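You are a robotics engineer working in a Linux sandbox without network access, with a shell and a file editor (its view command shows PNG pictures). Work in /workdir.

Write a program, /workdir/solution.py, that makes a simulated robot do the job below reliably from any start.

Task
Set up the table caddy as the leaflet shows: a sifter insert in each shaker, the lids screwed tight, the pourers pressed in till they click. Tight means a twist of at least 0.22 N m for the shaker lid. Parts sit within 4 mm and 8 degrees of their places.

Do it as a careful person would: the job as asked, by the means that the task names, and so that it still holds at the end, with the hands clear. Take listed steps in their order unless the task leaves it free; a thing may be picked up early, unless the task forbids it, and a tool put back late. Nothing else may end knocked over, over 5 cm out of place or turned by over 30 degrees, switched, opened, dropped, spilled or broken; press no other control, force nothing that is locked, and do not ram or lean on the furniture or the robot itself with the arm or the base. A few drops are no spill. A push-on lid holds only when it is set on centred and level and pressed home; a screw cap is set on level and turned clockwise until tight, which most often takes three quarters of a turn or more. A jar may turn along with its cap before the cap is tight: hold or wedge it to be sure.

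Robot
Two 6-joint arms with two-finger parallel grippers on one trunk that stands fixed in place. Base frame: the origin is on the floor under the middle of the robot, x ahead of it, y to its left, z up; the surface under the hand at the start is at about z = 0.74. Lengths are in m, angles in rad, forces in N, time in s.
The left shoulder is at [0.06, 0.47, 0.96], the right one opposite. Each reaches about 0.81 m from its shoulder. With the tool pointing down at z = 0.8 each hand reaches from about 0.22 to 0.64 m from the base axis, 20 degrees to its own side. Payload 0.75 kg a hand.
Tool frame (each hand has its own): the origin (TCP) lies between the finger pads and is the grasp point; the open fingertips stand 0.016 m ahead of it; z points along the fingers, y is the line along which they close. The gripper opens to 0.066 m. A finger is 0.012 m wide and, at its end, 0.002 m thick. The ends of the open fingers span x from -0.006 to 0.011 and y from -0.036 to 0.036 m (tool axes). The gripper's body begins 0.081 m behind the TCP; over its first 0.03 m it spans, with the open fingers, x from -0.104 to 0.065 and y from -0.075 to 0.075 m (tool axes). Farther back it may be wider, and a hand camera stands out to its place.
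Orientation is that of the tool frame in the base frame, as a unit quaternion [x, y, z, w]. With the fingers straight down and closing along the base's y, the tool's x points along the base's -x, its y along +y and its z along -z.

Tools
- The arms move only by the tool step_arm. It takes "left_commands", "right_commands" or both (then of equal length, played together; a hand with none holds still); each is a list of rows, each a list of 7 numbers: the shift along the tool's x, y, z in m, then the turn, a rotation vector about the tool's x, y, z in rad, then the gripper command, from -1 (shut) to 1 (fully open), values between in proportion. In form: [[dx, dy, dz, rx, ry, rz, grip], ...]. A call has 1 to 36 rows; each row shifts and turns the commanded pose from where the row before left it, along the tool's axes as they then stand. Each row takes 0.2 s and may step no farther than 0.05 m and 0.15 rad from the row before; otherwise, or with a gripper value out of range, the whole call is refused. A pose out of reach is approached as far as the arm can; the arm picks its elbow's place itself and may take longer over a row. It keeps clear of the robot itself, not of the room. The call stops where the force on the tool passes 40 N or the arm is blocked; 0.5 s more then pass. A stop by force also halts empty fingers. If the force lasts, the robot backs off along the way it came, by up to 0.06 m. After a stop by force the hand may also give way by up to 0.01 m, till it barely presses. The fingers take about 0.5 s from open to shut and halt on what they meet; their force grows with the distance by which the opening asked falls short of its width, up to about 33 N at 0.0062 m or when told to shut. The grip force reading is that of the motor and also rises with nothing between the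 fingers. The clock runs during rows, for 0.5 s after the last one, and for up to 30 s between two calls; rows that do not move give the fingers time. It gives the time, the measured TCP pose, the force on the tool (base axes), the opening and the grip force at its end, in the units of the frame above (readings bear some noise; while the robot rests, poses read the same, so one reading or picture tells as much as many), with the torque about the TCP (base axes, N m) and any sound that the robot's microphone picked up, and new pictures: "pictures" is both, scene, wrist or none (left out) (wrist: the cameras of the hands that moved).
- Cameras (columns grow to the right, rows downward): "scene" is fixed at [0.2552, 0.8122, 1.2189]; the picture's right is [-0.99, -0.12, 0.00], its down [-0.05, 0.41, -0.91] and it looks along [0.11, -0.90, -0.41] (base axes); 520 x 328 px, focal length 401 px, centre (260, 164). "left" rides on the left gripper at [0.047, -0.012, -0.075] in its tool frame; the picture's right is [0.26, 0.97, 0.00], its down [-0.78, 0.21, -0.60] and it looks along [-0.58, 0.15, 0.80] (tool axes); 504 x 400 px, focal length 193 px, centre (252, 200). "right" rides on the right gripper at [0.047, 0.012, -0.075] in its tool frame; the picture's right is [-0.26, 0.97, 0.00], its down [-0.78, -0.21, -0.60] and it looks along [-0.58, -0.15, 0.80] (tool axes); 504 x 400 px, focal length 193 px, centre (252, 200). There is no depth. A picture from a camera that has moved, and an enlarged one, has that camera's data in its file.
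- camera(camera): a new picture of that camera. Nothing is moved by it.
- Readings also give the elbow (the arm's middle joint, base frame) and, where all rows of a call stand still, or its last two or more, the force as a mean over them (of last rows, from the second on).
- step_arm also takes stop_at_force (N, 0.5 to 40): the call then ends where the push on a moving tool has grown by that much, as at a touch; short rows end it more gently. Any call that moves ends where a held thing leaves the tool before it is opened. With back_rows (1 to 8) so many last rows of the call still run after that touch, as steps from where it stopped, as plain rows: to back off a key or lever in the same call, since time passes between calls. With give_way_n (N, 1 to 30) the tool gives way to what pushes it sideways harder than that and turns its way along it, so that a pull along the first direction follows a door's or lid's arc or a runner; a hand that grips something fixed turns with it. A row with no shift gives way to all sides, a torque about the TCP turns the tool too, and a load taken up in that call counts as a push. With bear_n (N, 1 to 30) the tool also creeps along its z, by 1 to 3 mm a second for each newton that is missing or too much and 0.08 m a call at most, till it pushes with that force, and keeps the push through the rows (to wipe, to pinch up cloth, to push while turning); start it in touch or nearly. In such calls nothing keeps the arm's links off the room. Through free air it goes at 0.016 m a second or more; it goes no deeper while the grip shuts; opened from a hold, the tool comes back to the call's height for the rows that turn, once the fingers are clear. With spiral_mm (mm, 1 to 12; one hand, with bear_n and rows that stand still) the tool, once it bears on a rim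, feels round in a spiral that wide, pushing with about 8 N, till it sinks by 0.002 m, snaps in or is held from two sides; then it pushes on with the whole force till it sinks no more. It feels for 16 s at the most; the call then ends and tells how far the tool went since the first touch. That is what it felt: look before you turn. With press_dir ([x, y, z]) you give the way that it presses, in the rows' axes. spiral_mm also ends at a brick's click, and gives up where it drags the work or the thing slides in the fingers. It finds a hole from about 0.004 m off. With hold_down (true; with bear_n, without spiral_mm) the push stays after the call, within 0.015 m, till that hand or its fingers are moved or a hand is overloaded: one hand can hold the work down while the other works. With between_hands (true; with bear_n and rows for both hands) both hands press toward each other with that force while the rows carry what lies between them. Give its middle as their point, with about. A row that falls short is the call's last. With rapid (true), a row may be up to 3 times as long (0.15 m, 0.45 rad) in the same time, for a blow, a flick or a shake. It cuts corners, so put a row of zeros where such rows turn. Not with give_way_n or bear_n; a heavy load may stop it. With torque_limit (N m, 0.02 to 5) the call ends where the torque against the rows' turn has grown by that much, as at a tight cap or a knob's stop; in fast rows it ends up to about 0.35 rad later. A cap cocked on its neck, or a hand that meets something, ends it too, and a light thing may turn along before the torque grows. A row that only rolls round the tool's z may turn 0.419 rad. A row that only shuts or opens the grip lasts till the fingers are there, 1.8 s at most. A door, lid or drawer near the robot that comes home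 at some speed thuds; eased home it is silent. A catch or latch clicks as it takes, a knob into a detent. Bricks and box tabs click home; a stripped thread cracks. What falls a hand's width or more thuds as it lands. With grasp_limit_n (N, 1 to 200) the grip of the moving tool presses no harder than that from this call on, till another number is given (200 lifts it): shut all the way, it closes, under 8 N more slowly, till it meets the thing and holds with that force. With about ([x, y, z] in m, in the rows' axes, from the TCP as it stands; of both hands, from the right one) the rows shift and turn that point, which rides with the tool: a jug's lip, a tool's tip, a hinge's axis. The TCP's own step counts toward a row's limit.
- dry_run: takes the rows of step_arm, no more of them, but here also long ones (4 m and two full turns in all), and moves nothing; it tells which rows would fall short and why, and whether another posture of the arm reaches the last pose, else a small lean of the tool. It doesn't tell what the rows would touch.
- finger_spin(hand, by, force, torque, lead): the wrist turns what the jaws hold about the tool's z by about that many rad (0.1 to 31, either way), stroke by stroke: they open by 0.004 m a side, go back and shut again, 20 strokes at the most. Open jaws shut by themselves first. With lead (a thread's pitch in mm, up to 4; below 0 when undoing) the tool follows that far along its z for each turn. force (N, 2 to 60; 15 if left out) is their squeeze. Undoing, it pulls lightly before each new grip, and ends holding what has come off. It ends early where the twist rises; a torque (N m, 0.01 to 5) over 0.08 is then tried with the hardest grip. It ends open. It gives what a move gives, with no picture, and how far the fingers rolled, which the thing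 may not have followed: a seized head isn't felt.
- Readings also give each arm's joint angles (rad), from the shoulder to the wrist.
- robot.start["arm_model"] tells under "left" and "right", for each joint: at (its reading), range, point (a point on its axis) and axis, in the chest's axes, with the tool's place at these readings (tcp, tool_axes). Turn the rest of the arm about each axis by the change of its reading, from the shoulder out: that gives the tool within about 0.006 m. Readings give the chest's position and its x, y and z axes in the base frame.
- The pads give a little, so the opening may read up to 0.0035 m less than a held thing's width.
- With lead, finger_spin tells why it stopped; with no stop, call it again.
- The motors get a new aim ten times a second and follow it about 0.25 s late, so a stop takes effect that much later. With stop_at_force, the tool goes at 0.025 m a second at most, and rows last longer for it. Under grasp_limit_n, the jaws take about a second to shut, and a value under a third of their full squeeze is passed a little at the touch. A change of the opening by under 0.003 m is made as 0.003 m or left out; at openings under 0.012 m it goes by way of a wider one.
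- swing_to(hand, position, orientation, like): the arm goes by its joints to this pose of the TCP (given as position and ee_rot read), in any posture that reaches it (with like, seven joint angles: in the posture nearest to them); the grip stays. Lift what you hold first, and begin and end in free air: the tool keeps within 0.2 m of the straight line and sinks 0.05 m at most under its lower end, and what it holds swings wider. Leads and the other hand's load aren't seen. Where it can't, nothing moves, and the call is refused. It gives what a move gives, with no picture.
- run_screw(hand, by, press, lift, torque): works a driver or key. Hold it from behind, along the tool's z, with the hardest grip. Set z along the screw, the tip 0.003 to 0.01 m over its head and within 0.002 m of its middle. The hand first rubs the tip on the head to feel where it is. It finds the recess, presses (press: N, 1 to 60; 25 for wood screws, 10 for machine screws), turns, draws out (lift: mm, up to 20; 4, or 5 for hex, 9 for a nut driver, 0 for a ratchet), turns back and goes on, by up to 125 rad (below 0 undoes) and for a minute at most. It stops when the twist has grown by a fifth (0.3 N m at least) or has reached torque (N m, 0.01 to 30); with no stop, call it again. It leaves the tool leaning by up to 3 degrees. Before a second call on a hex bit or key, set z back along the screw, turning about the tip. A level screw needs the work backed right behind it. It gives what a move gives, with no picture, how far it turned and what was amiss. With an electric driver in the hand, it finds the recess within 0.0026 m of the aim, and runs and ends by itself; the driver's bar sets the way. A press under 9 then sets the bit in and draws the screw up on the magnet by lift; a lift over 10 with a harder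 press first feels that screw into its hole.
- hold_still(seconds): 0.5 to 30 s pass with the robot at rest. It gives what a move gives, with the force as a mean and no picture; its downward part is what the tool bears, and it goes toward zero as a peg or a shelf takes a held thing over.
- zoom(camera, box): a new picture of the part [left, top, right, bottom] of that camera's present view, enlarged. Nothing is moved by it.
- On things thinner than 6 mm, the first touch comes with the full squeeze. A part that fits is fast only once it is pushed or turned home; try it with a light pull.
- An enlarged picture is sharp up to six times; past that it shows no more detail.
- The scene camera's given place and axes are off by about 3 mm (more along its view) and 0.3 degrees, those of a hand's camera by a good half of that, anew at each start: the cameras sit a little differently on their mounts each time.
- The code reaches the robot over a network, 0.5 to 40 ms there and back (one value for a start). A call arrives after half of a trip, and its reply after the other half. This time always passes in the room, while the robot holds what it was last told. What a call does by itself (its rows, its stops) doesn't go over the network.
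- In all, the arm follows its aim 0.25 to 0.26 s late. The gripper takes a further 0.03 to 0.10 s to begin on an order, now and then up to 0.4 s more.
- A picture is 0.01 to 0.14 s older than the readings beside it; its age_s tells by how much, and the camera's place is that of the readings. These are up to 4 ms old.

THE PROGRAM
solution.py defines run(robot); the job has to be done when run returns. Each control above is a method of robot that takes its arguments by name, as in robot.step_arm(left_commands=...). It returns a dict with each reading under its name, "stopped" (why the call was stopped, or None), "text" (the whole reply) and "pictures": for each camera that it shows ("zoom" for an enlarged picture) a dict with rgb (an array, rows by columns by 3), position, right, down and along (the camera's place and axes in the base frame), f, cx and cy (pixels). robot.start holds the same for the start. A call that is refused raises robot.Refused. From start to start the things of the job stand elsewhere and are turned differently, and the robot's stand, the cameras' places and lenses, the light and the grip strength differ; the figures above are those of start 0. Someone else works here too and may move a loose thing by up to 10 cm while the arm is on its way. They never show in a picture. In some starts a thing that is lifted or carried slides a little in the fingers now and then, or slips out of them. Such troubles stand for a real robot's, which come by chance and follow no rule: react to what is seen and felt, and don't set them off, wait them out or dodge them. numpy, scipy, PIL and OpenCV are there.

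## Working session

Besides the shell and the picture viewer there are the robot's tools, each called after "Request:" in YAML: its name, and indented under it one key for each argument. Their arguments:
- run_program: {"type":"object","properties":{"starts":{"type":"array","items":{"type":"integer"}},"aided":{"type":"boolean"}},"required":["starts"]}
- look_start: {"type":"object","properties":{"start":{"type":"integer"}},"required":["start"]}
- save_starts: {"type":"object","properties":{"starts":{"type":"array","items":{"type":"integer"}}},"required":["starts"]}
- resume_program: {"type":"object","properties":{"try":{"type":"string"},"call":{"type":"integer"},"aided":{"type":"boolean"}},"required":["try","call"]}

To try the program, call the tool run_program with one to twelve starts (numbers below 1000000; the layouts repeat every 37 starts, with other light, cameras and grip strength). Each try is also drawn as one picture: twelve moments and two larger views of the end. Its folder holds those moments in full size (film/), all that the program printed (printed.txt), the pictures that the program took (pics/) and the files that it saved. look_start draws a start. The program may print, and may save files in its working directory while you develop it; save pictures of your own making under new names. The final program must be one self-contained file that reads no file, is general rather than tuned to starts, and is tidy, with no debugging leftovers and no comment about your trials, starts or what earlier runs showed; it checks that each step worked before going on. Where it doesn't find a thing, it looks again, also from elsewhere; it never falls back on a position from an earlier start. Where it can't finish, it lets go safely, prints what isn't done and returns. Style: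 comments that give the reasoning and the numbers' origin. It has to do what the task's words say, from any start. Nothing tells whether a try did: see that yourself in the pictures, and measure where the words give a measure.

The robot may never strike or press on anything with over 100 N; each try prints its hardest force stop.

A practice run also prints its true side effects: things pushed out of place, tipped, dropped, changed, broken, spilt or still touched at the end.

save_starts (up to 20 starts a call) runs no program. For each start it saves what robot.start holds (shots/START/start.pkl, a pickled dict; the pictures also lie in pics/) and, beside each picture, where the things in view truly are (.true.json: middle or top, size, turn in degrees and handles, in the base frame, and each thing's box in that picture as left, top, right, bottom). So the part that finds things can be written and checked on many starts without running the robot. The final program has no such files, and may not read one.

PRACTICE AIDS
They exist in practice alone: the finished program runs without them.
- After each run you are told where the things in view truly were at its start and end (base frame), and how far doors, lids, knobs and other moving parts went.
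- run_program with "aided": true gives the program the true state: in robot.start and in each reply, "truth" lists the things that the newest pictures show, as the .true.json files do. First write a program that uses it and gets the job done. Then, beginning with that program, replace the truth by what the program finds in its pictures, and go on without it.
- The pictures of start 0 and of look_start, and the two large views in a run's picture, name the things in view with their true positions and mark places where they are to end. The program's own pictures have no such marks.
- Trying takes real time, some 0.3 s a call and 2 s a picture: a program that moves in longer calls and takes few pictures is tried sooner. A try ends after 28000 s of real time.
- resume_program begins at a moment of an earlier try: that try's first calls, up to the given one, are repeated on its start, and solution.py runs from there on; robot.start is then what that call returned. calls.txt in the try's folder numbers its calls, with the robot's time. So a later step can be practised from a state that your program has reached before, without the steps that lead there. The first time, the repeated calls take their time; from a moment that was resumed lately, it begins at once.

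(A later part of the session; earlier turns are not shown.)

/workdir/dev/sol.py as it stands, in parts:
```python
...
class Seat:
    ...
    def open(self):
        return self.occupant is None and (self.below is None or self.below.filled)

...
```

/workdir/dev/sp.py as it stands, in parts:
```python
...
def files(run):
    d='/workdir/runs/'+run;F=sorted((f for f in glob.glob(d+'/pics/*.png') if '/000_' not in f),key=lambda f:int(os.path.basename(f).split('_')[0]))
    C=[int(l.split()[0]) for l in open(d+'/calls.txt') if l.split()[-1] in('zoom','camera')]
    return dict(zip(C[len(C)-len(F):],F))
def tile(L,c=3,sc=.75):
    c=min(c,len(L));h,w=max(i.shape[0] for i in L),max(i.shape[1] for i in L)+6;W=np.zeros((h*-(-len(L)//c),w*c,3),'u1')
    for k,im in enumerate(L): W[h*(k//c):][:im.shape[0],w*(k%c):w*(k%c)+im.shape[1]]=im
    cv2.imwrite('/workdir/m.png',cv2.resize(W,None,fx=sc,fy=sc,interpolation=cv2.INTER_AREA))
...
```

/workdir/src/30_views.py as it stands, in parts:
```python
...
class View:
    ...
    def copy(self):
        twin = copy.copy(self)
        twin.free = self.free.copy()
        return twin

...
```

Request:
run_program:
  starts: [217,218,219,220,221,222,223,224,226,227]

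```text
start 217: the program ran to its end; ended at 1599 s after 1285 calls; force stops 0; side effects: none; picture: runs/059_start217/film.png
truly, at the start (base frame, m): wooden caddy block middle [0.475, -0.02, 0.768], turned -90.0 degrees; chilli flakes shaker middle [0.545, 0.307, 0.793], turned -90.0 degrees; sifter insert middle [0.473, 0.248, 0.76], turned -43.0 degrees; oregano shaker middle [0.545, 0.171, 0.793], turned -90.0 degrees; sifter insert middle [0.478, 0.166, 0.76], turned -83.0 degrees; hard cheese shaker middle [0.391, 0.271, 0.793], turned 160.0 degrees; sifter insert middle [0.317, 0.218, 0.76], turned 158.0 degrees; salt shaker middle [0.569, 0.234, 0.793], turned -164.0 degrees; sifter insert middle [0.302, 0.148, 0.76], turned 3.0 degrees; olive oil cruet middle [0.293, -0.355, 0.815], turned 42.0 degrees; chilli oil cruet middle [0.523, -0.452, 0.815], turned -168.0 degrees; vinegar cruet middle [0.572, -0.318, 0.815], turned -112.0 degrees; toothpick pot middle [0.295, -0.05, 0.785], turned 85.0 degrees; table card middle [0.453, -0.35, 0.808], turned -90.0 degrees; shaker lid middle [0.451, 0.394, 0.764], turned -28.0 degrees; shaker lid middle [0.385, 0.171, 0.764], turned -90.0 degrees
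truly, at the end (base frame, m): wooden caddy block middle [0.475, -0.02, 0.768], turned -90.0 degrees; chilli flakes shaker middle [0.433, 0.085, 0.801], turned 88.0 degrees; oregano shaker middle [0.433, 0.015, 0.801], turned -92.0 degrees; hard cheese shaker middle [0.433, -0.055, 0.801], turned -3.0 degrees; salt shaker middle [0.433, -0.125, 0.801], turned 88.0 degrees; olive oil cruet middle [0.505, 0.085, 0.823], turned 88.0 degrees; chilli oil cruet middle [0.505, 0.015, 0.823], turned -88.0 degrees; vinegar cruet middle [0.505, -0.055, 0.823], turned 177.0 degrees; toothpick pot middle [0.494, -0.124, 0.793], turned -79.0 degrees; table card middle [0.538, -0.125, 0.812], turned -91.0 degrees; shaker lid middle [0.433, 0.015, 0.839], turned -175.0 degrees; shaker lid middle [0.433, 0.085, 0.839], turned -75.0 degrees; shaker lid middle [0.433, -0.055, 0.839], turned 60.0 degrees; shaker lid middle [0.433, -0.125, 0.839], turned 122.0 degrees; pourer middle [0.505, 0.085, 0.9], turned -88.0 degrees; pourer middle [0.505, 0.015, 0.9], turned -90.0 degrees
The caddy is set up.

start 218: the program ran to its end; ended at 1632 s after 1324 calls; force stops 0; side effects: none; picture: runs/059_start218/film.png
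truly, at the start (base frame, m): wooden caddy block middle [0.575, -0.02, 0.768], turned -90.0 degrees; chilli flakes shaker middle [0.645, 0.307, 0.793], turned -90.0 degrees; sifter insert middle [0.565, 0.307, 0.76], turned -90.0 degrees; oregano shaker middle [0.645, 0.171, 0.793], turned -90.0 degrees; sifter insert middle [0.525, 0.161, 0.76], turned 22.0 degrees; hard cheese shaker middle [0.668, 0.375, 0.793], turned 93.0 degrees; sifter insert middle [0.565, 0.375, 0.76], turned -90.0 degrees; salt shaker middle [0.645, 0.239, 0.793], turned -90.0 degrees; sifter insert middle [0.392, 0.25, 0.76], turned -61.0 degrees; olive oil cruet middle [0.441, -0.431, 0.815], turned 89.0 degrees; chilli oil cruet middle [0.393, -0.292, 0.815], turned 92.0 degrees; vinegar cruet middle [0.634, -0.36, 0.815], turned 125.0 degrees; toothpick pot middle [0.411, -0.363, 0.785], turned 79.0 degrees; table card middle [0.553, -0.35, 0.808], turned -90.0 degrees; shaker lid middle [0.409, 0.352, 0.764], turned 54.0 degrees; shaker lid middle [0.374, -0.129, 0.759], turned -130.0 degrees
truly, at the end (base frame, m): wooden caddy block middle [0.54, -0.025, 0.768], turned -93.0 degrees; chilli flakes shaker middle [0.503, 0.082, 0.801], turned -95.0 degrees; oregano shaker middle [0.5, 0.012, 0.801], turned -95.0 degrees; hard cheese shaker middle [0.496, -0.058, 0.801], turned -6.0 degrees; salt shaker middle [0.492, -0.128, 0.801], turned -5.0 degrees; olive oil cruet middle [0.575, 0.079, 0.823], turned -93.0 degrees; chilli oil cruet middle [0.572, 0.008, 0.823], turned 0.0 degrees; vinegar cruet middle [0.568, -0.062, 0.823], turned 179.0 degrees; toothpick pot middle [0.554, -0.131, 0.793], turned 152.0 degrees; table card middle [0.6, -0.133, 0.812], turned -93.0 degrees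; shaker lid middle [0.492, -0.128, 0.839], turned 28.0 degrees; shaker lid middle [0.496, -0.058, 0.839], turned 106.0 degrees; shaker lid middle [0.5, 0.012, 0.839], turned 75.0 degrees; shaker lid middle [0.503, 0.082, 0.839], turned -165.0 degrees; pourer middle [0.568, -0.062, 0.9], turned -93.0 degrees; pourer middle [0.575, 0.079, 0.9], turned -88.0 degrees
The caddy is set up.

start 219: the program ran to its end; ended at 1770 s after 1397 calls; force stops 0; side effects: none; picture: runs/059_start219/film.png
truly, at the start (base frame, m): wooden caddy block middle [0.475, -0.02, 0.768], turned -90.0 degrees; chilli flakes shaker middle [0.522, 0.285, 0.793], turned -163.0 degrees; sifter insert middle [0.455, 0.277, 0.76], turned 147.0 degrees; oregano shaker middle [0.545, 0.171, 0.793], turned -90.0 degrees; sifter insert middle [0.477, 0.178, 0.76], turned -80.0 degrees; hard cheese shaker middle [0.664, 0.303, 0.762], turned -100.0 degrees; sifter insert middle [0.325, 0.299, 0.76], turned 126.0 degrees; salt shaker middle [0.324, 0.162, 0.793], turned 179.0 degrees; sifter insert middle [0.286, 0.039, 0.76], turned -91.0 degrees; olive oil cruet middle [0.318, -0.448, 0.815], turned 68.0 degrees; chilli oil cruet middle [0.701, -0.433, 0.762], turned -78.0 degrees; vinegar cruet middle [0.287, -0.259, 0.815], turned 79.0 degrees; toothpick pot middle [0.463, -0.218, 0.789], turned -93.0 degrees; table card middle [0.453, -0.35, 0.808], turned -90.0 degrees; shaker lid middle [0.385, 0.307, 0.764], turned -90.0 degrees; shaker lid middle [0.385, 0.171, 0.764], turned -90.0 degrees
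truly, at the end (base frame, m): wooden caddy block middle [0.474, -0.019, 0.768], turned -90.0 degrees; chilli flakes shaker middle [0.431, 0.086, 0.801], turned 88.0 degrees; oregano shaker middle [0.431, 0.016, 0.801], turned 178.0 degrees; hard cheese shaker middle [0.432, -0.054, 0.801], turned -2.0 degrees; salt shaker middle [0.432, -0.124, 0.801], turned 178.0 degrees; olive oil cruet middle [0.503, 0.087, 0.823], turned 2.0 degrees; chilli oil cruet middle [0.504, 0.017, 0.823], turned 93.0 degrees; vinegar cruet middle [0.504, -0.053, 0.823], turned -91.0 degrees; toothpick pot middle [0.495, -0.122, 0.793], turned 102.0 degrees; table card middle [0.538, -0.123, 0.812], turned -90.0 degrees; shaker lid middle [0.431, 0.016, 0.839], turned 106.0 degrees; shaker lid middle [0.431, 0.086, 0.839], turned -76.0 degrees; shaker lid middle [0.432, -0.054, 0.839], turned 118.0 degrees; shaker lid middle [0.432, -0.124, 0.839], turned 41.0 degrees; pourer middle [0.503, 0.087, 0.9], turned -90.0 degrees; pourer middle [0.504, 0.017, 0.9], turned -90.0 degrees
The caddy is set up.

start 220: the program ran to its end; ended at 1822 s after 1458 calls; force stops 0; side effects: none; picture: runs/059_start220/film.png
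truly, at the start (base frame, m): wooden caddy block middle [0.475, -0.02, 0.768], turned -90.0 degrees; chilli flakes shaker middle [0.545, 0.307, 0.793], turned -90.0 degrees; sifter insert middle [0.481, 0.288, 0.76], turned 81.0 degrees; oregano shaker middle [0.545, 0.171, 0.793], turned -90.0 degrees; sifter insert middle [0.472, 0.162, 0.76], turned 113.0 degrees; hard cheese shaker middle [0.592, 0.398, 0.793], turned -20.0 degrees; sifter insert middle [0.385, 0.167, 0.76], turned 104.0 degrees; salt shaker middle [0.443, 0.389, 0.793], turned -81.0 degrees; sifter insert middle [0.317, 0.057, 0.76], turned -62.0 degrees; olive oil cruet middle [0.527, -0.439, 0.815], turned 47.0 degrees; chilli oil cruet middle [0.451, -0.443, 0.815], turned 85.0 degrees; vinegar cruet middle [0.704, -0.316, 0.762], turned -156.0 degrees; toothpick pot middle [0.529, -0.24, 0.769], turned 96.0 degrees; table card middle [0.453, -0.35, 0.808], turned -90.0 degrees; shaker lid middle [0.362, 0.373, 0.764], turned 178.0 degrees; shaker lid middle [0.287, 0.205, 0.764], turned -2.0 degrees
truly, at the end (base frame, m): wooden caddy block middle [0.474, -0.02, 0.768], turned -90.0 degrees; chilli flakes shaker middle [0.433, 0.086, 0.801], turned 177.0 degrees; oregano shaker middle [0.432, 0.015, 0.801], turned 178.0 degrees; hard cheese shaker middle [0.432, -0.054, 0.801], turned 177.0 degrees; salt shaker middle [0.431, -0.125, 0.801], turned 88.0 degrees; olive oil cruet middle [0.506, 0.085, 0.823], turned -90.0 degrees; chilli oil cruet middle [0.504, 0.015, 0.823], turned -178.0 degrees; vinegar cruet middle [0.504, -0.055, 0.823], turned 87.0 degrees; toothpick pot middle [0.494, -0.124, 0.793], turned -10.0 degrees; table card middle [0.537, -0.126, 0.812], turned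 90.0 degrees; shaker lid middle [0.432, -0.054, 0.839], turned 28.0 degrees; shaker lid middle [0.433, 0.086, 0.839], turned 30.0 degrees; shaker lid middle [0.432, 0.015, 0.839], turned 46.0 degrees; shaker lid middle [0.431, -0.125, 0.839], turned 26.0 degrees; pourer middle [0.506, 0.085, 0.9], turned -87.0 degrees; pourer middle [0.504, 0.015, 0.9], turned -89.0 degrees
The caddy is set up.

start 221: the program ran to its end; ended at 1728 s after 1415 calls; force stops 0; side effects: none; picture: runs/059_start221/film.png
truly, at the start (base frame, m): wooden caddy block middle [0.475, -0.02, 0.768], turned -90.0 degrees; chilli flakes shaker middle [0.404, 0.294, 0.793], turned -88.0 degrees; sifter insert middle [0.465, 0.307, 0.76], turned -90.0 degrees; oregano shaker middle [0.527, 0.227, 0.793], turned 155.0 degrees; sifter insert middle [0.465, 0.171, 0.76], turned -90.0 degrees; hard cheese shaker middle [0.545, 0.375, 0.793], turned -90.0 degrees; sifter insert middle [0.614, 0.325, 0.754], turned 100.0 degrees; salt shaker middle [0.295, 0.232, 0.793], turned 99.0 degrees; sifter insert middle [0.614, 0.395, 0.754], turned 138.0 degrees; olive oil cruet middle [0.371, -0.56, 0.762], turned -144.0 degrees; chilli oil cruet middle [0.706, -0.5, 0.762], turned 114.0 degrees; vinegar cruet middle [0.597, -0.387, 0.815], turned 178.0 degrees; toothpick pot middle [0.333, -0.376, 0.785], turned -90.0 degrees; table card middle [0.453, -0.35, 0.808], turned -90.0 degrees; shaker lid middle [0.292, 0.045, 0.764], turned 97.0 degrees; shaker lid middle [0.384, 0.218, 0.764], turned -132.0 degrees
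truly, at the end (base frame, m): wooden caddy block middle [0.473, -0.018, 0.768], turned -91.0 degrees; chilli flakes shaker middle [0.433, 0.088, 0.801], turned 88.0 degrees; oregano shaker middle [0.432, 0.018, 0.801], turned -2.0 degrees; hard cheese shaker middle [0.431, -0.053, 0.801], turned 88.0 degrees; salt shaker middle [0.43, -0.123, 0.801], turned 177.0 degrees; olive oil cruet middle [0.504, 0.086, 0.823], turned 91.0 degrees; chilli oil cruet middle [0.504, 0.017, 0.823], turned -180.0 degrees; vinegar cruet middle [0.503, -0.053, 0.823], turned 177.0 degrees; toothpick pot middle [0.493, -0.124, 0.793], turned -90.0 degrees; table card middle [0.536, -0.124, 0.812], turned -91.0 degrees; shaker lid middle [0.432, 0.018, 0.839], turned -173.0 degrees; shaker lid middle [0.433, 0.088, 0.839], turned 91.0 degrees; shaker lid middle [0.431, -0.053, 0.839], turned 87.0 degrees; shaker lid middle [0.43, -0.123, 0.839], turned -57.0 degrees; pourer middle [0.504, 0.086, 0.9], turned -90.0 degrees; pourer middle [0.504, 0.017, 0.9], turned -92.0 degrees
The caddy is set up.

start 222: the program ran to its end; ended at 1655 s after 1291 calls; force stops 0; side effects: none; picture: runs/059_start222/film.png
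truly, at the start (base frame, m): wooden caddy block middle [0.475, -0.07, 0.768], turned -90.0 degrees; chilli flakes shaker middle [0.545, 0.257, 0.793], turned -90.0 degrees; sifter insert middle [0.465, 0.257, 0.76], turned -90.0 degrees; oregano shaker middle [0.545, 0.121, 0.793], turned -90.0 degrees; sifter insert middle [0.481, 0.107, 0.76], turned 2.0 degrees; hard cheese shaker middle [0.369, 0.124, 0.793], turned -110.0 degrees; sifter insert middle [0.309, 0.238, 0.76], turned 98.0 degrees; salt shaker middle [0.469, 0.314, 0.793], turned 168.0 degrees; sifter insert middle [0.604, 0.26, 0.76], turned 99.0 degrees; olive oil cruet middle [0.603, -0.369, 0.815], turned 180.0 degrees; chilli oil cruet middle [0.559, -0.596, 0.762], turned -91.0 degrees; vinegar cruet middle [0.553, -0.289, 0.815], turned 76.0 degrees; toothpick pot middle [0.508, -0.273, 0.787], turned -31.0 degrees; table card middle [0.453, -0.4, 0.808], turned -90.0 degrees; shaker lid middle [0.296, 0.118, 0.764], turned -103.0 degrees; shaker lid middle [0.276, -0.026, 0.76], turned 131.0 degrees
truly, at the end (base frame, m): wooden caddy block middle [0.472, -0.07, 0.768], turned -91.0 degrees; chilli flakes shaker middle [0.432, 0.036, 0.801], turned 177.0 degrees; oregano shaker middle [0.431, -0.035, 0.801], turned 177.0 degrees; hard cheese shaker middle [0.429, -0.104, 0.801], turned -94.0 degrees; salt shaker middle [0.428, -0.174, 0.801], turned 177.0 degrees; olive oil cruet middle [0.504, 0.034, 0.823], turned 177.0 degrees; chilli oil cruet middle [0.503, -0.036, 0.823], turned 180.0 degrees; vinegar cruet middle [0.501, -0.106, 0.823], turned -1.0 degrees; toothpick pot middle [0.489, -0.175, 0.793], turned 145.0 degrees; table card middle [0.534, -0.176, 0.812], turned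 -91.0 degrees; shaker lid middle [0.432, 0.036, 0.839], turned -27.0 degrees; shaker lid middle [0.428, -0.174, 0.839], turned -131.0 degrees; shaker lid middle [0.431, -0.035, 0.839], turned -161.0 degrees; shaker lid middle [0.429, -0.104, 0.839], turned -3.0 degrees; pourer middle [0.501, -0.106, 0.9], turned -91.0 degrees; pourer middle [0.503, -0.036, 0.9], turned -86.0 degrees
The caddy is set up.

start 223: the program ran to its end; ended at 2046 s after 1696 calls; force stops 0; side effects: none; picture: runs/059_start223/film.png
truly, at the start (base frame, m): wooden caddy block middle [0.349, -0.021, 0.768], turned -96.0 degrees; chilli flakes shaker middle [0.453, 0.246, 0.793], turned 81.0 degrees; sifter insert middle [0.447, 0.312, 0.76], turned 169.0 degrees; oregano shaker middle [0.545, 0.171, 0.793], turned -90.0 degrees; sifter insert middle [0.465, 0.171, 0.76], turned -90.0 degrees; hard cheese shaker middle [0.545, 0.375, 0.793], turned -90.0 degrees; salt shaker middle [0.522, 0.235, 0.793], turned 172.0 degrees; sifter insert middle [0.315, 0.309, 0.76], turned -60.0 degrees; olive oil cruet middle [0.558, -0.347, 0.815], turned 13.0 degrees; chilli oil cruet middle [0.31, -0.253, 0.815], turned 15.0 degrees; vinegar cruet middle [0.404, -0.443, 0.815], turned 134.0 degrees; toothpick pot middle [0.427, -0.272, 0.789], turned -145.0 degrees; table card middle [0.453, -0.35, 0.808], turned -90.0 degrees; shaker lid middle [0.309, 0.431, 0.759], turned -138.0 degrees; shaker lid middle [0.385, 0.171, 0.764], turned -90.0 degrees; shaker lid middle [0.402, 0.396, 0.764], turned 152.0 degrees
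truly, at the end (base frame, m): wooden caddy block middle [0.348, -0.022, 0.768], turned -96.0 degrees; chilli flakes shaker middle [0.318, 0.088, 0.801], turned -98.0 degrees; sifter insert middle [0.32, 0.051, 0.797], turned -3.0 degrees; oregano shaker middle [0.31, 0.018, 0.801], turned 172.0 degrees; hard cheese shaker middle [0.301, -0.052, 0.801], turned 83.0 degrees; salt shaker middle [0.294, -0.121, 0.801], turned 172.0 degrees; olive oil cruet middle [0.389, 0.079, 0.823], turned -9.0 degrees; chilli oil cruet middle [0.381, 0.01, 0.823], turned -9.0 degrees; vinegar cruet middle [0.374, -0.06, 0.823], turned 83.0 degrees; toothpick pot middle [0.356, -0.128, 0.793], turned 102.0 degrees; table card middle [0.398, -0.133, 0.812], turned -96.0 degrees; shaker lid middle [0.309, 0.432, 0.759], turned -138.0 degrees; shaker lid middle [0.301, -0.052, 0.839], turned -93.0 degrees; shaker lid middle [0.318, 0.088, 0.839], turned -74.0 degrees; shaker lid middle [0.31, 0.018, 0.839], turned 13.0 degrees; pourer middle [0.381, 0.01, 0.9], turned -96.0 degrees
Not done: insert of the salt, lid of the salt.

start 224: the program ran to its end; ended at 1730 s after 1364 calls; force stops 0; side effects: none; picture: runs/059_start224/film.png
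truly, at the start (base frame, m): wooden caddy block middle [0.45, 0.028, 0.768], turned -5.0 degrees; chilli flakes shaker middle [0.545, 0.307, 0.793], turned -90.0 degrees; sifter insert middle [0.465, 0.307, 0.76], turned -90.0 degrees; oregano shaker middle [0.545, 0.171, 0.793], turned -90.0 degrees; sifter insert middle [0.465, 0.171, 0.76], turned -90.0 degrees; hard cheese shaker middle [0.545, 0.375, 0.793], turned -90.0 degrees; sifter insert middle [0.465, 0.375, 0.76], turned -90.0 degrees; salt shaker middle [0.654, 0.261, 0.762], turned 0.0 degrees; sifter insert middle [0.383, 0.235, 0.76], turned -67.0 degrees; olive oil cruet middle [0.562, -0.187, 0.815], turned 129.0 degrees; chilli oil cruet middle [0.46, -0.443, 0.815], turned -169.0 degrees; vinegar cruet middle [0.286, -0.323, 0.815], turned 33.0 degrees; toothpick pot middle [0.324, -0.403, 0.785], turned -41.0 degrees; table card middle [0.453, -0.35, 0.808], turned -90.0 degrees; shaker lid middle [0.332, 0.319, 0.764], turned 7.0 degrees; shaker lid middle [0.385, 0.171, 0.764], turned -90.0 degrees
truly, at the end (base frame, m): wooden caddy block middle [0.449, 0.03, 0.768], turned -5.0 degrees; chilli flakes shaker middle [0.341, -0.002, 0.801], turned -98.0 degrees; oregano shaker middle [0.41, -0.009, 0.801], turned -97.0 degrees; hard cheese shaker middle [0.48, -0.016, 0.801], turned -7.0 degrees; salt shaker middle [0.55, -0.022, 0.801], turned -8.0 degrees; olive oil cruet middle [0.347, 0.069, 0.823], turned 177.0 degrees; chilli oil cruet middle [0.417, 0.063, 0.823], turned -7.0 degrees; vinegar cruet middle [0.486, 0.055, 0.823], turned 175.0 degrees; table card middle [0.561, 0.083, 0.812], turned 173.0 degrees; shaker lid middle [0.41, -0.009, 0.839], turned -142.0 degrees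; shaker lid middle [0.341, -0.002, 0.839], turned 73.0 degrees; shaker lid middle [0.55, -0.022, 0.839], turned 1.0 degrees; shaker lid middle [0.48, -0.016, 0.839], turned 126.0 degrees; pourer middle [0.347, 0.069, 0.9], turned -6.0 degrees; pourer middle [0.486, 0.055, 0.9], turned -5.0 degrees; pourer middle [0.417, 0.063, 0.9], turned -8.0 degrees
The caddy is set up.

start 226: the program ran to its end; ended at 1602 s after 1269 calls; force stops 0; side effects: none; picture: runs/059_start226/film.png
truly, at the start (base frame, m): wooden caddy block middle [0.475, -0.02, 0.768], turned -90.0 degrees; chilli flakes shaker middle [0.545, 0.307, 0.793], turned -90.0 degrees; sifter insert middle [0.487, 0.309, 0.76], turned -3.0 degrees; oregano shaker middle [0.545, 0.171, 0.793], turned -90.0 degrees; sifter insert middle [0.446, 0.203, 0.76], turned 21.0 degrees; hard cheese shaker middle [0.513, 0.389, 0.793], turned -16.0 degrees; sifter insert middle [0.275, 0.289, 0.754], turned 165.0 degrees; salt shaker middle [0.545, 0.239, 0.793], turned -90.0 degrees; sifter insert middle [0.372, 0.353, 0.76], turned 31.0 degrees; olive oil cruet middle [0.537, -0.425, 0.815], turned -24.0 degrees; chilli oil cruet middle [0.697, -0.235, 0.762], turned -76.0 degrees; vinegar cruet middle [0.541, -0.217, 0.815], turned -16.0 degrees; toothpick pot middle [0.417, -0.455, 0.785], turned -107.0 degrees; table card middle [0.453, -0.35, 0.808], turned -90.0 degrees; shaker lid middle [0.313, 0.19, 0.764], turned 150.0 degrees; shaker lid middle [0.385, 0.171, 0.764], turned -90.0 degrees
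truly, at the end (base frame, m): wooden caddy block middle [0.474, -0.018, 0.768], turned -90.0 degrees; chilli flakes shaker middle [0.432, 0.087, 0.801], turned 87.0 degrees; oregano shaker middle [0.432, 0.017, 0.801], turned -93.0 degrees; hard cheese shaker middle [0.432, -0.053, 0.801], turned 177.0 degrees; salt shaker middle [0.431, -0.123, 0.801], turned 177.0 degrees; olive oil cruet middle [0.504, 0.087, 0.823], turned 180.0 degrees; chilli oil cruet middle [0.504, 0.017, 0.823], turned -88.0 degrees; vinegar cruet middle [0.504, -0.053, 0.823], turned -93.0 degrees; toothpick pot middle [0.494, -0.123, 0.793], turned 163.0 degrees; table card middle [0.539, -0.123, 0.812], turned -90.0 degrees; shaker lid middle [0.432, 0.087, 0.839], turned -137.0 degrees; shaker lid middle [0.432, -0.053, 0.839], turned -163.0 degrees; shaker lid middle [0.431, -0.123, 0.839], turned 102.0 degrees; shaker lid middle [0.432, 0.017, 0.839], turned -26.0 degrees; pourer middle [0.504, 0.017, 0.9], turned -88.0 degrees; pourer middle [0.504, 0.087, 0.9], turned -90.0 degrees
The caddy is set up.

start 227: the program ran to its end; ended at 1737 s after 1410 calls; force stops 0; side effects: none; picture: runs/059_start227/film.png
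truly, at the start (base frame, m): wooden caddy block middle [0.475, -0.12, 0.768], turned -90.0 degrees; chilli flakes shaker middle [0.545, 0.207, 0.793], turned -90.0 degrees; sifter insert middle [0.397, 0.196, 0.76], turned -77.0 degrees; oregano shaker middle [0.533, 0.068, 0.793], turned 95.0 degrees; sifter insert middle [0.465, 0.071, 0.76], turned -90.0 degrees; hard cheese shaker middle [0.545, 0.275, 0.793], turned -90.0 degrees; sifter insert middle [0.363, 0.272, 0.76], turned 127.0 degrees; salt shaker middle [0.57, 0.141, 0.793], turned 177.0 degrees; sifter insert middle [0.465, 0.139, 0.76], turned -90.0 degrees; olive oil cruet middle [0.298, -0.383, 0.815], turned -46.0 degrees; chilli oil cruet middle [0.589, -0.546, 0.815], turned 162.0 degrees; vinegar cruet middle [0.288, -0.504, 0.815], turned 82.0 degrees; toothpick pot middle [0.321, -0.304, 0.785], turned -113.0 degrees; table card middle [0.453, -0.45, 0.808], turned -90.0 degrees; shaker lid middle [0.32, 0.023, 0.764], turned -127.0 degrees; shaker lid middle [0.277, -0.063, 0.761], turned 166.0 degrees
truly, at the end (base frame, m): wooden caddy block middle [0.474, -0.119, 0.768], turned -90.0 degrees; chilli flakes shaker middle [0.433, -0.014, 0.801], turned -92.0 degrees; oregano shaker middle [0.432, -0.083, 0.801], turned -1.0 degrees; sifter insert middle [0.432, -0.154, 0.839], turned 133.0 degrees; hard cheese shaker middle [0.433, -0.154, 0.801], turned 178.0 degrees; sifter insert middle [0.433, -0.224, 0.839], turned 4.0 degrees; salt shaker middle [0.432, -0.224, 0.801], turned -92.0 degrees; olive oil cruet middle [0.505, -0.014, 0.823], turned -178.0 degrees; chilli oil cruet middle [0.505, -0.084, 0.823], turned -180.0 degrees; vinegar cruet middle [0.504, -0.154, 0.823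], turned -90.0 degrees; toothpick pot middle [0.494, -0.223, 0.793], turned 142.0 degrees; table card middle [0.541, -0.224, 0.812], turned -90.0 degrees; shaker lid middle [0.433, -0.014, 0.839], turned -79.0 degrees; shaker lid middle [0.433, -0.154, 0.839], turned 51.0 degrees; shaker lid middle [0.432, -0.083, 0.839], turned 122.0 degrees; shaker lid middle [0.432, -0.224, 0.839], turned 93.0 degrees
The caddy is set up.
```

```bash
cd /workdir; ls runs/059_start224 runs/059_start224/film; python3 -c "
from PIL import Image;import glob
for f in sorted(glob.glob('runs/059_start224/film/*'))[-3:]+['runs/059_start224/film.png']: print(f,Image.open(f).size)"; cat dev/sp.py; tail -12 runs/059_start224/calls.txt
```

```text
runs/059_start224:
calls.txt
film
film.png
pics
printed.txt
solution.py

runs/059_start224/film:
00_0s.png
01_45s.png
02_90s.png
03_167s.png
04_257s.png
05_396s.png
06_610s.png
07_757s.png
08_936s.png
09_1157s.png
10_1424s.png
11_1730s.png
runs/059_start224/film/09_1157s.png (640, 400)
runs/059_start224/film/10_1424s.png (640, 400)
runs/059_start224/film/11_1730s.png (640, 400)
runs/059_start224/film.png (1280, 1000)
import sys,glob,cv2,numpy as np,os,functools
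@functools.cache
def files(run):
    d='/workdir/runs/'+run;F=sorted((f for f in glob.glob(d+'/pics/*.png') if '/000_' not in f),key=lambda f:int(os.path.basename(f).split('_')[0]))
    C=[int(l.split()[0]) for l in open(d+'/calls.txt') if l.split()[-1] in('zoom','camera')]
    return dict(zip(C[len(C)-len(F):],F))
def tile(L,c=3,sc=.75):
    c=min(c,len(L));h,w=max(i.shape[0] for i in L),max(i.shape[1] for i in L)+6;W=np.zeros((h*-(-len(L)//c),w*c,3),'u1')
    for k,im in enumerate(L): W[h*(k//c):][:im.shape[0],w*(k%c):w*(k%c)+im.shape[1]]=im
    cv2.imwrite('/workdir/m.png',cv2.resize(W,None,fx=sc,fy=sc,interpolation=cv2.INTER_AREA))
if __name__=='__main__':
    L=[]
    for a in sys.argv[1:]:
        if 'start' in a: run=a;continue
        lo,hi=(a.split('-')*2)[:2]
        for c,f in files(run).items():
            if int(lo)<=c<=int(hi): im=cv2.imread(f);cv2.putText(im,str(c),(4,16),0,.55,(255,0,255),1);L.append(im)
    tile(L)
1353 1707.1 s swing_to
1354 1708.6 s step_arm
1355 1709.6 s hold_still
1356 1709.7 s zoom
1357 1710.4 s swing_to
1358 1715.8 s step_arm
1359 1716.5 s swing_to
1360 1722.4 s step_arm
1361 1723.4 s hold_still
1362 1723.4 s zoom
1363 1724.2 s swing_to
1364 1729.9 s step_arm
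```

View /workdir/runs/059_start223/film.png

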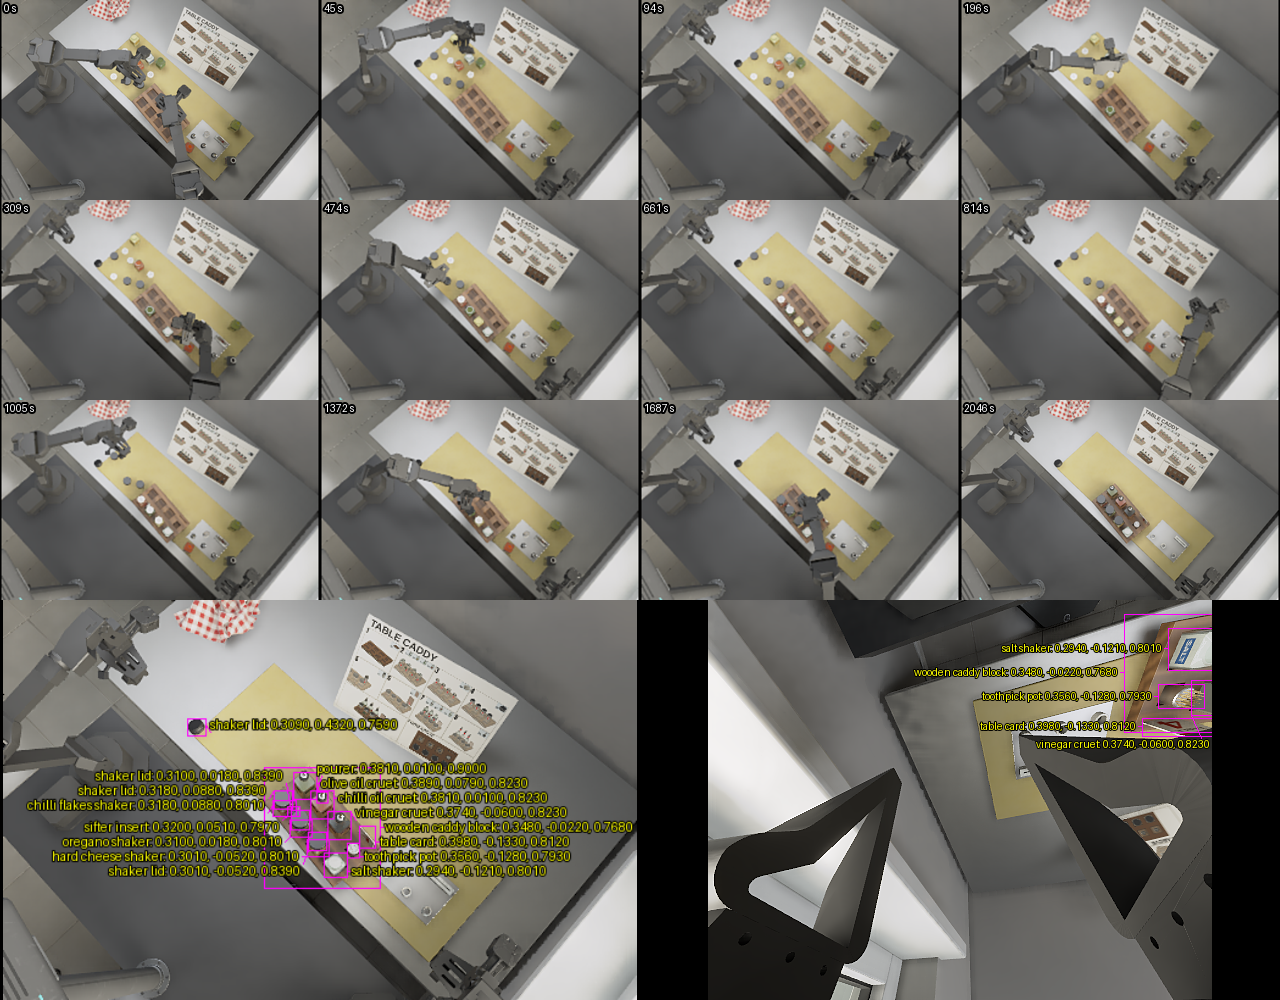

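```bash
cd /workdir/dev && cat > t110.py <<'E'
from sp import *
L=[]
for s in sys.argv[1:]:
    f=sorted(glob.glob(f'/workdir/runs/{s}/film/*'))[-1];im=cv2.imread(f)
    im=cv2.resize(im[120:320,220:470],None,fx=2,fy=2,interpolation=cv2.INTER_CUBIC);cv2.putText(im,s[-3:],(4,20),0,.7,(255,0,255),2);L.append(im)
tile(L,3,.9)
E
python3 t110.py 059_start{217,218,219,220,221,222,224,226,227}
```

```text
(no output)
```

View /workdir/m.png

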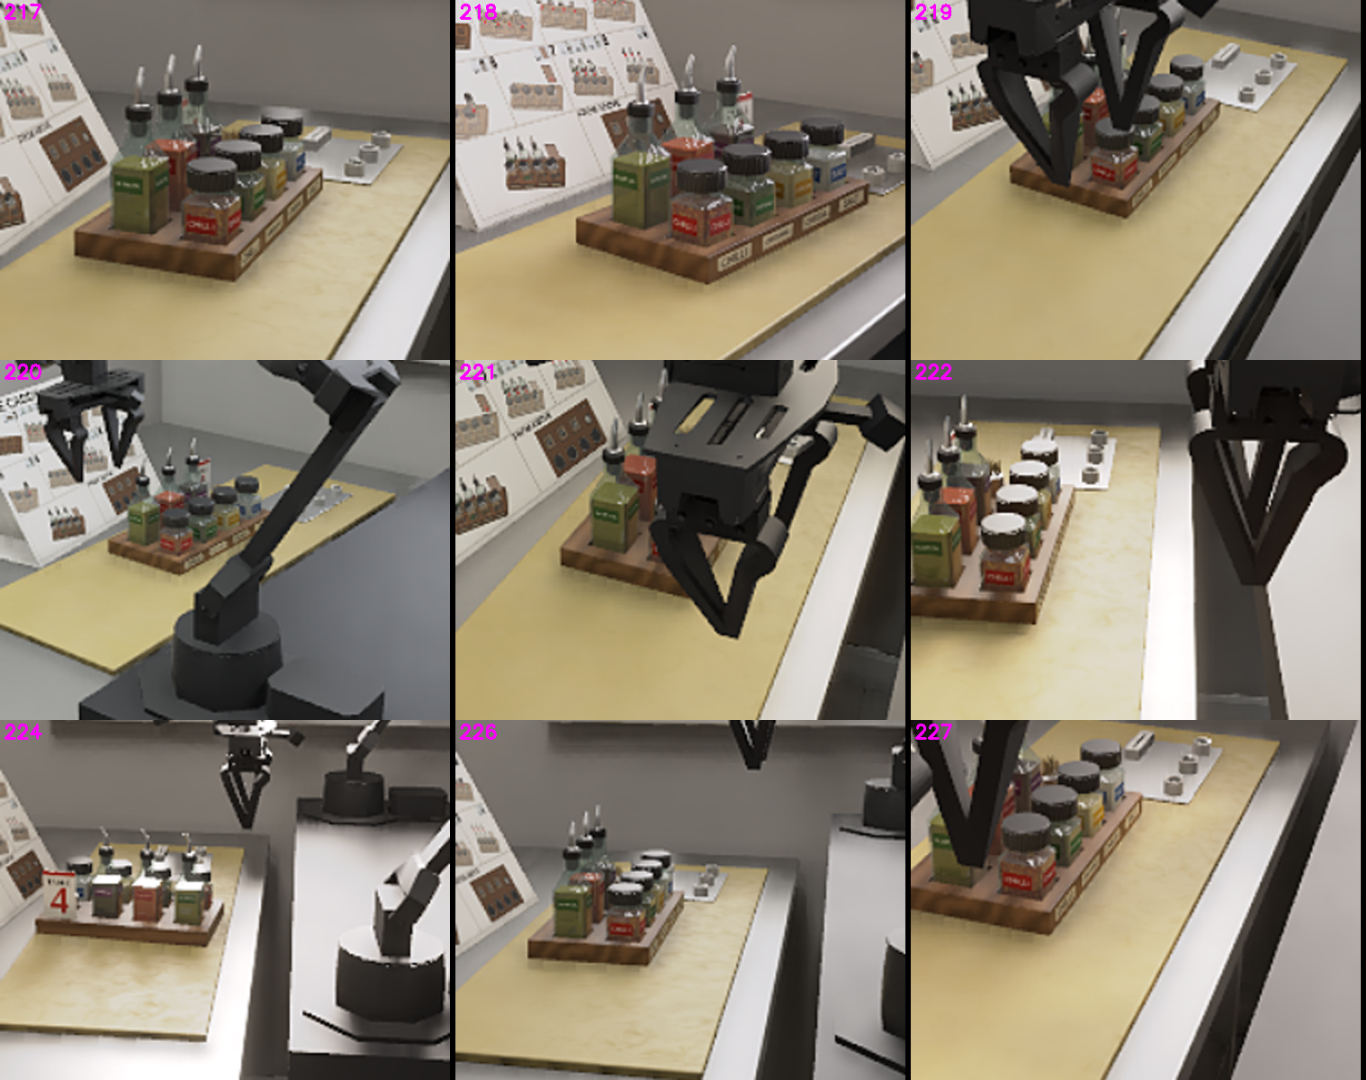

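```bash
cd /workdir/dev && cat > t111.py <<'E'
from sp import *
L=[]
for s in sys.argv[1:]:
    F=files(s);cs=sorted(F)
    # the last pictures are the close views that measure the spouts
    for c in cs[-1:]+cs[-4:-3]:
        im=cv2.imread(F[c]);cv2.putText(im,f'{s[-3:]} {c}',(4,20),0,.7,(255,0,255),2);L.append(im)
tile(L,6,.45)
E
python3 t111.py 059_start{217,218,219,220,221,222,224,226,227}; python3 - <<'E'
import cv2,numpy as np
L=[cv2.imread(f'/workdir/runs/059_start{s}/film.png')[600:1000] for s in (224,227)]
cv2.imwrite('/workdir/m2.png',np.vstack(L))
E
```

```text
(no output)
```

View /workdir/m.png

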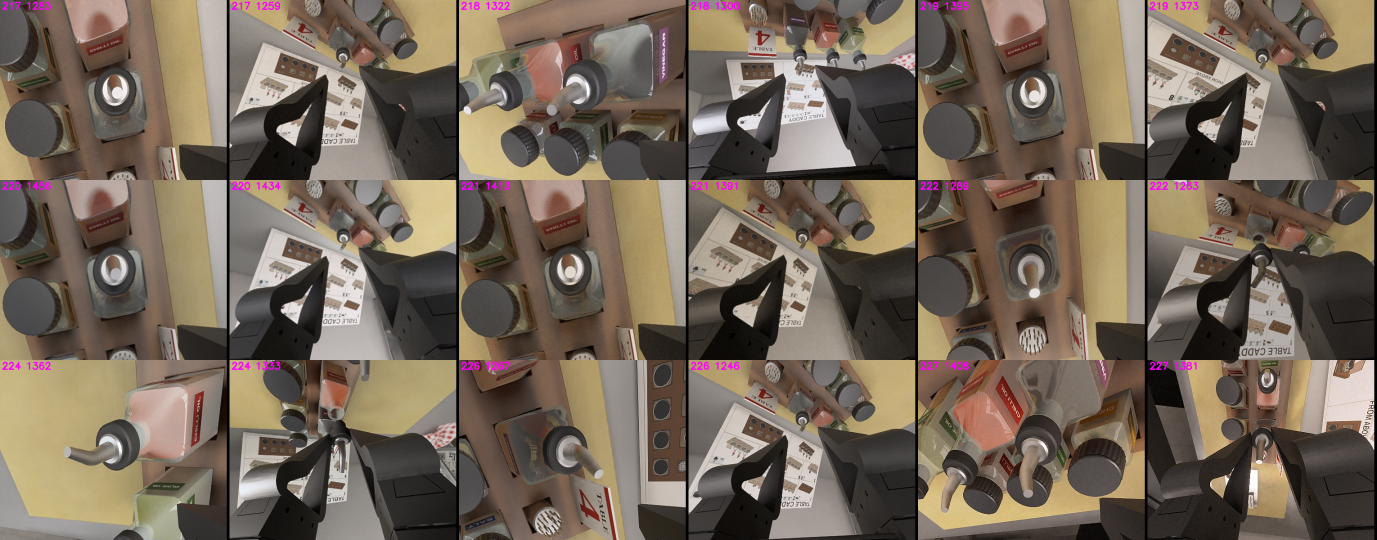

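View /workdir/m2.png

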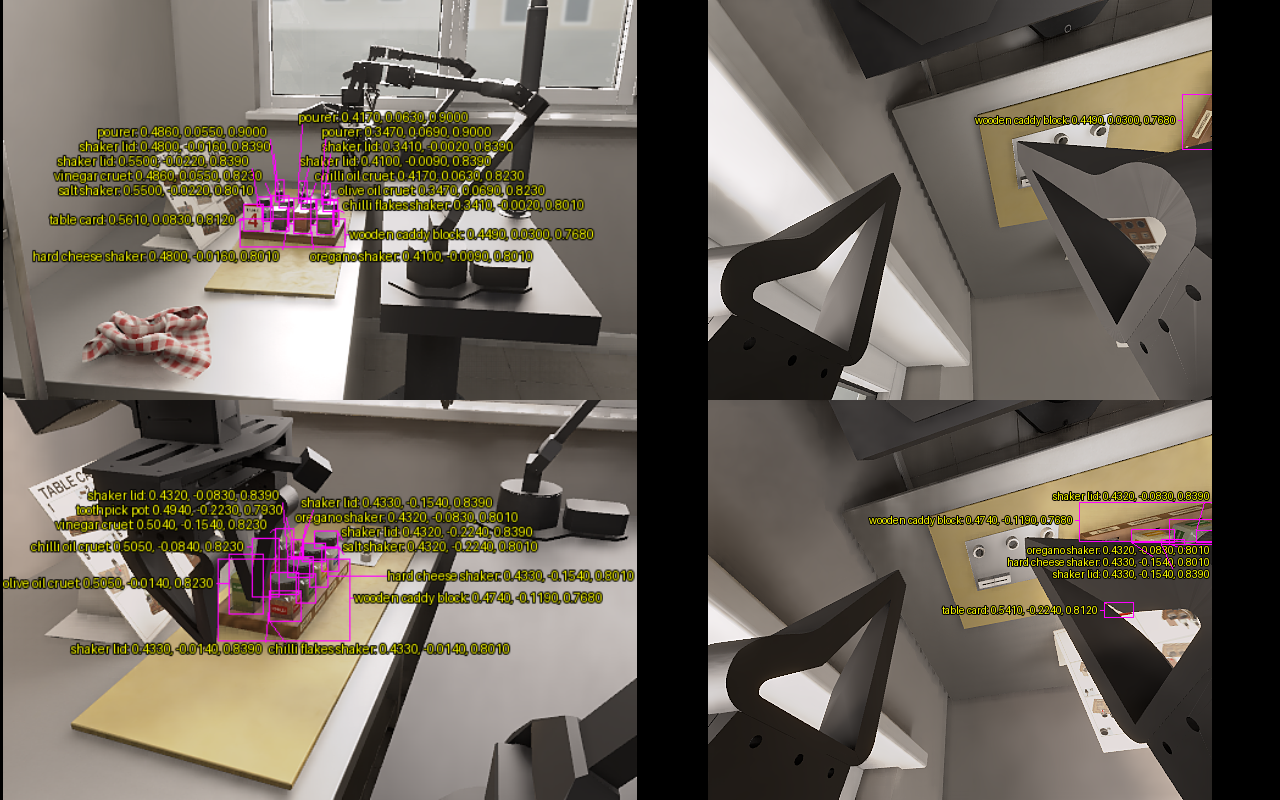

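```bash
cd /workdir/dev && cat > t112.py <<'E'
import sys
for s in sys.argv[1:]:
    C=[l.split() for l in open(f'/workdir/runs/{s}/calls.txt') if l[0].isdigit()]
    w=[int(c[0]) for k,c in enumerate(C[:-2]) if c[-1]=='camera' and C[k+1][-1]=='zoom' and C[k+2][-1]=='zoom']
    g=[]
    for c in w:
        if g and c-g[-1][-1]<14: g[-1].append(c)
        else: g.append([c])
    print(s,[(x[0],len(x),C[x[0]-1][1]) for x in g])
E
python3 t112.py 059_start{217,218,219,220,221,222,223,224,226,227}; python3 - <<'E'
from sp import *
L=[]
for s,cs in (('059_start224',[-22,-18,-14,-11,-8,-3]),('059_start227',[-24,-20,-16,-12,-3,-2])):
    F=files(s);k=sorted(F)
    for c in cs: im=cv2.imread(F[k[c]]);cv2.putText(im,f'{s[-3:]} {k[c]}',(4,20),0,.7,(255,0,255),2);L.append(im)
tile(L,4,.62)
E
```

```text
059_start217 [(6, 32, '8.9')]
059_start218 [(6, 32, '7.8')]
059_start219 [(6, 32, '8.0'), (838, 4, '1072.9')]
059_start220 [(6, 32, '7.7'), (979, 4, '1247.5'), (1168, 4, '1486.5')]
059_start221 [(6, 32, '8.5'), (1094, 4, '1336.9')]
059_start222 [(6, 32, '8.0')]
059_start223 [(6, 32, '8.8'), (252, 4, '215.5'), (503, 4, '538.6'), (584, 32, '693.4'), (848, 32, '941.8')]
059_start224 [(6, 32, '8.3')]
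059_start226 [(6, 32, '8.7')]
059_start227 [(6, 32, '7.7')]
```

View /workdir/m.png

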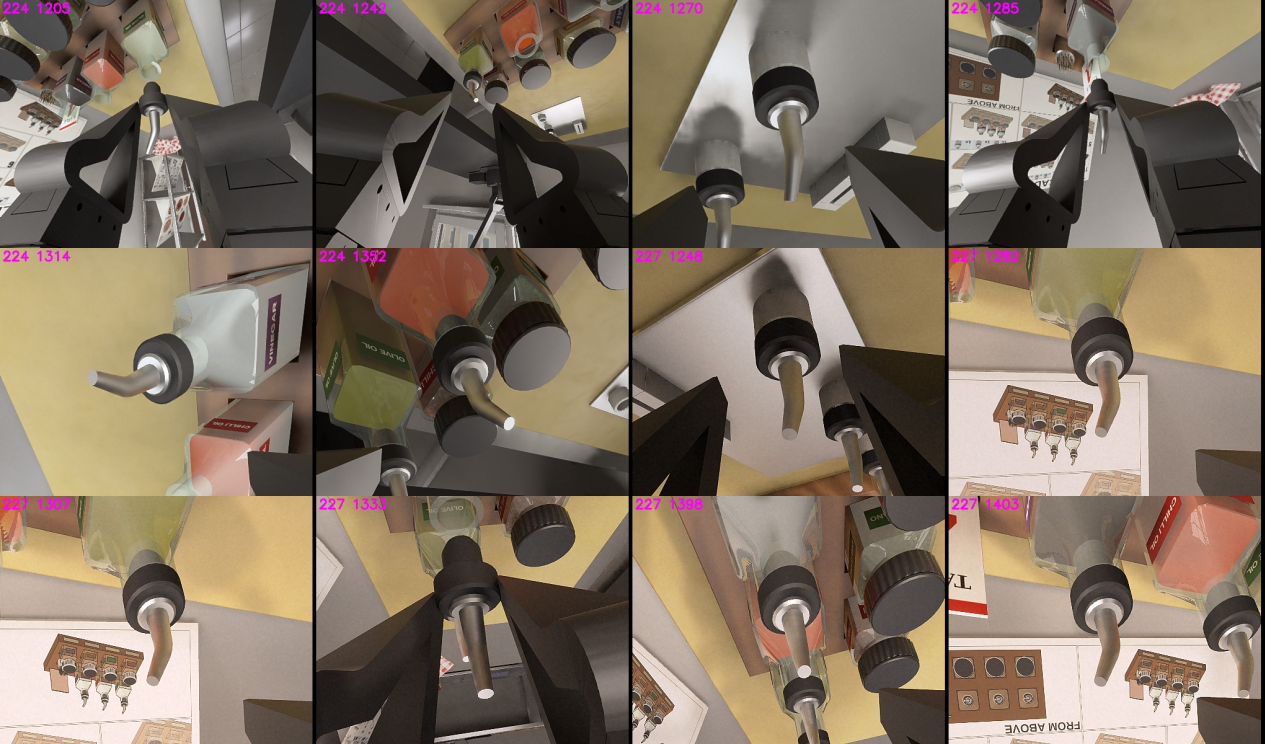

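```bash
cd /workdir/dev && python3 - <<'E'
from sp import *
L=[]
def add(s,cs):
    F=files(s)
    for c in cs: im=cv2.imread(F[c]);cv2.putText(im,f'{s[-3:]} {c}',(4,20),0,.7,(255,0,255),2);L.append(im)
k=sorted(files('059_start223'));print([c for c in k if 230<c<290 or 470<c<590])
add('059_start223',[c for c in k if c<503][-5:]+[503,504]+[c for c in k if 525<c<584][:5])
tile(L,4,.62)
import shutil;shutil.copy('/workdir/m.png','/workdir/m2.png');L=[]
for s,c0 in (('059_start219',838),('059_start220',979),('059_start220',1168),('059_start221',1094),('059_start223',252)):
    k=sorted(files(s));add(s,[c for c in k if c<c0][-3:]+[c for c in k if c>c0+24][:2])
tile(L,5,.5)
E
```

```text
[231, 235, 238, 252, 253, 254, 258, 259, 260, 264, 265, 266, 270, 271, 272, 276, 280, 285, 479, 481, 487, 490, 503, 504, 505, 509, 510, 511, 515, 516, 517, 523, 524, 525, 531, 539, 546, 552, 556, 562, 568, 574, 578, 584, 585, 586]
```

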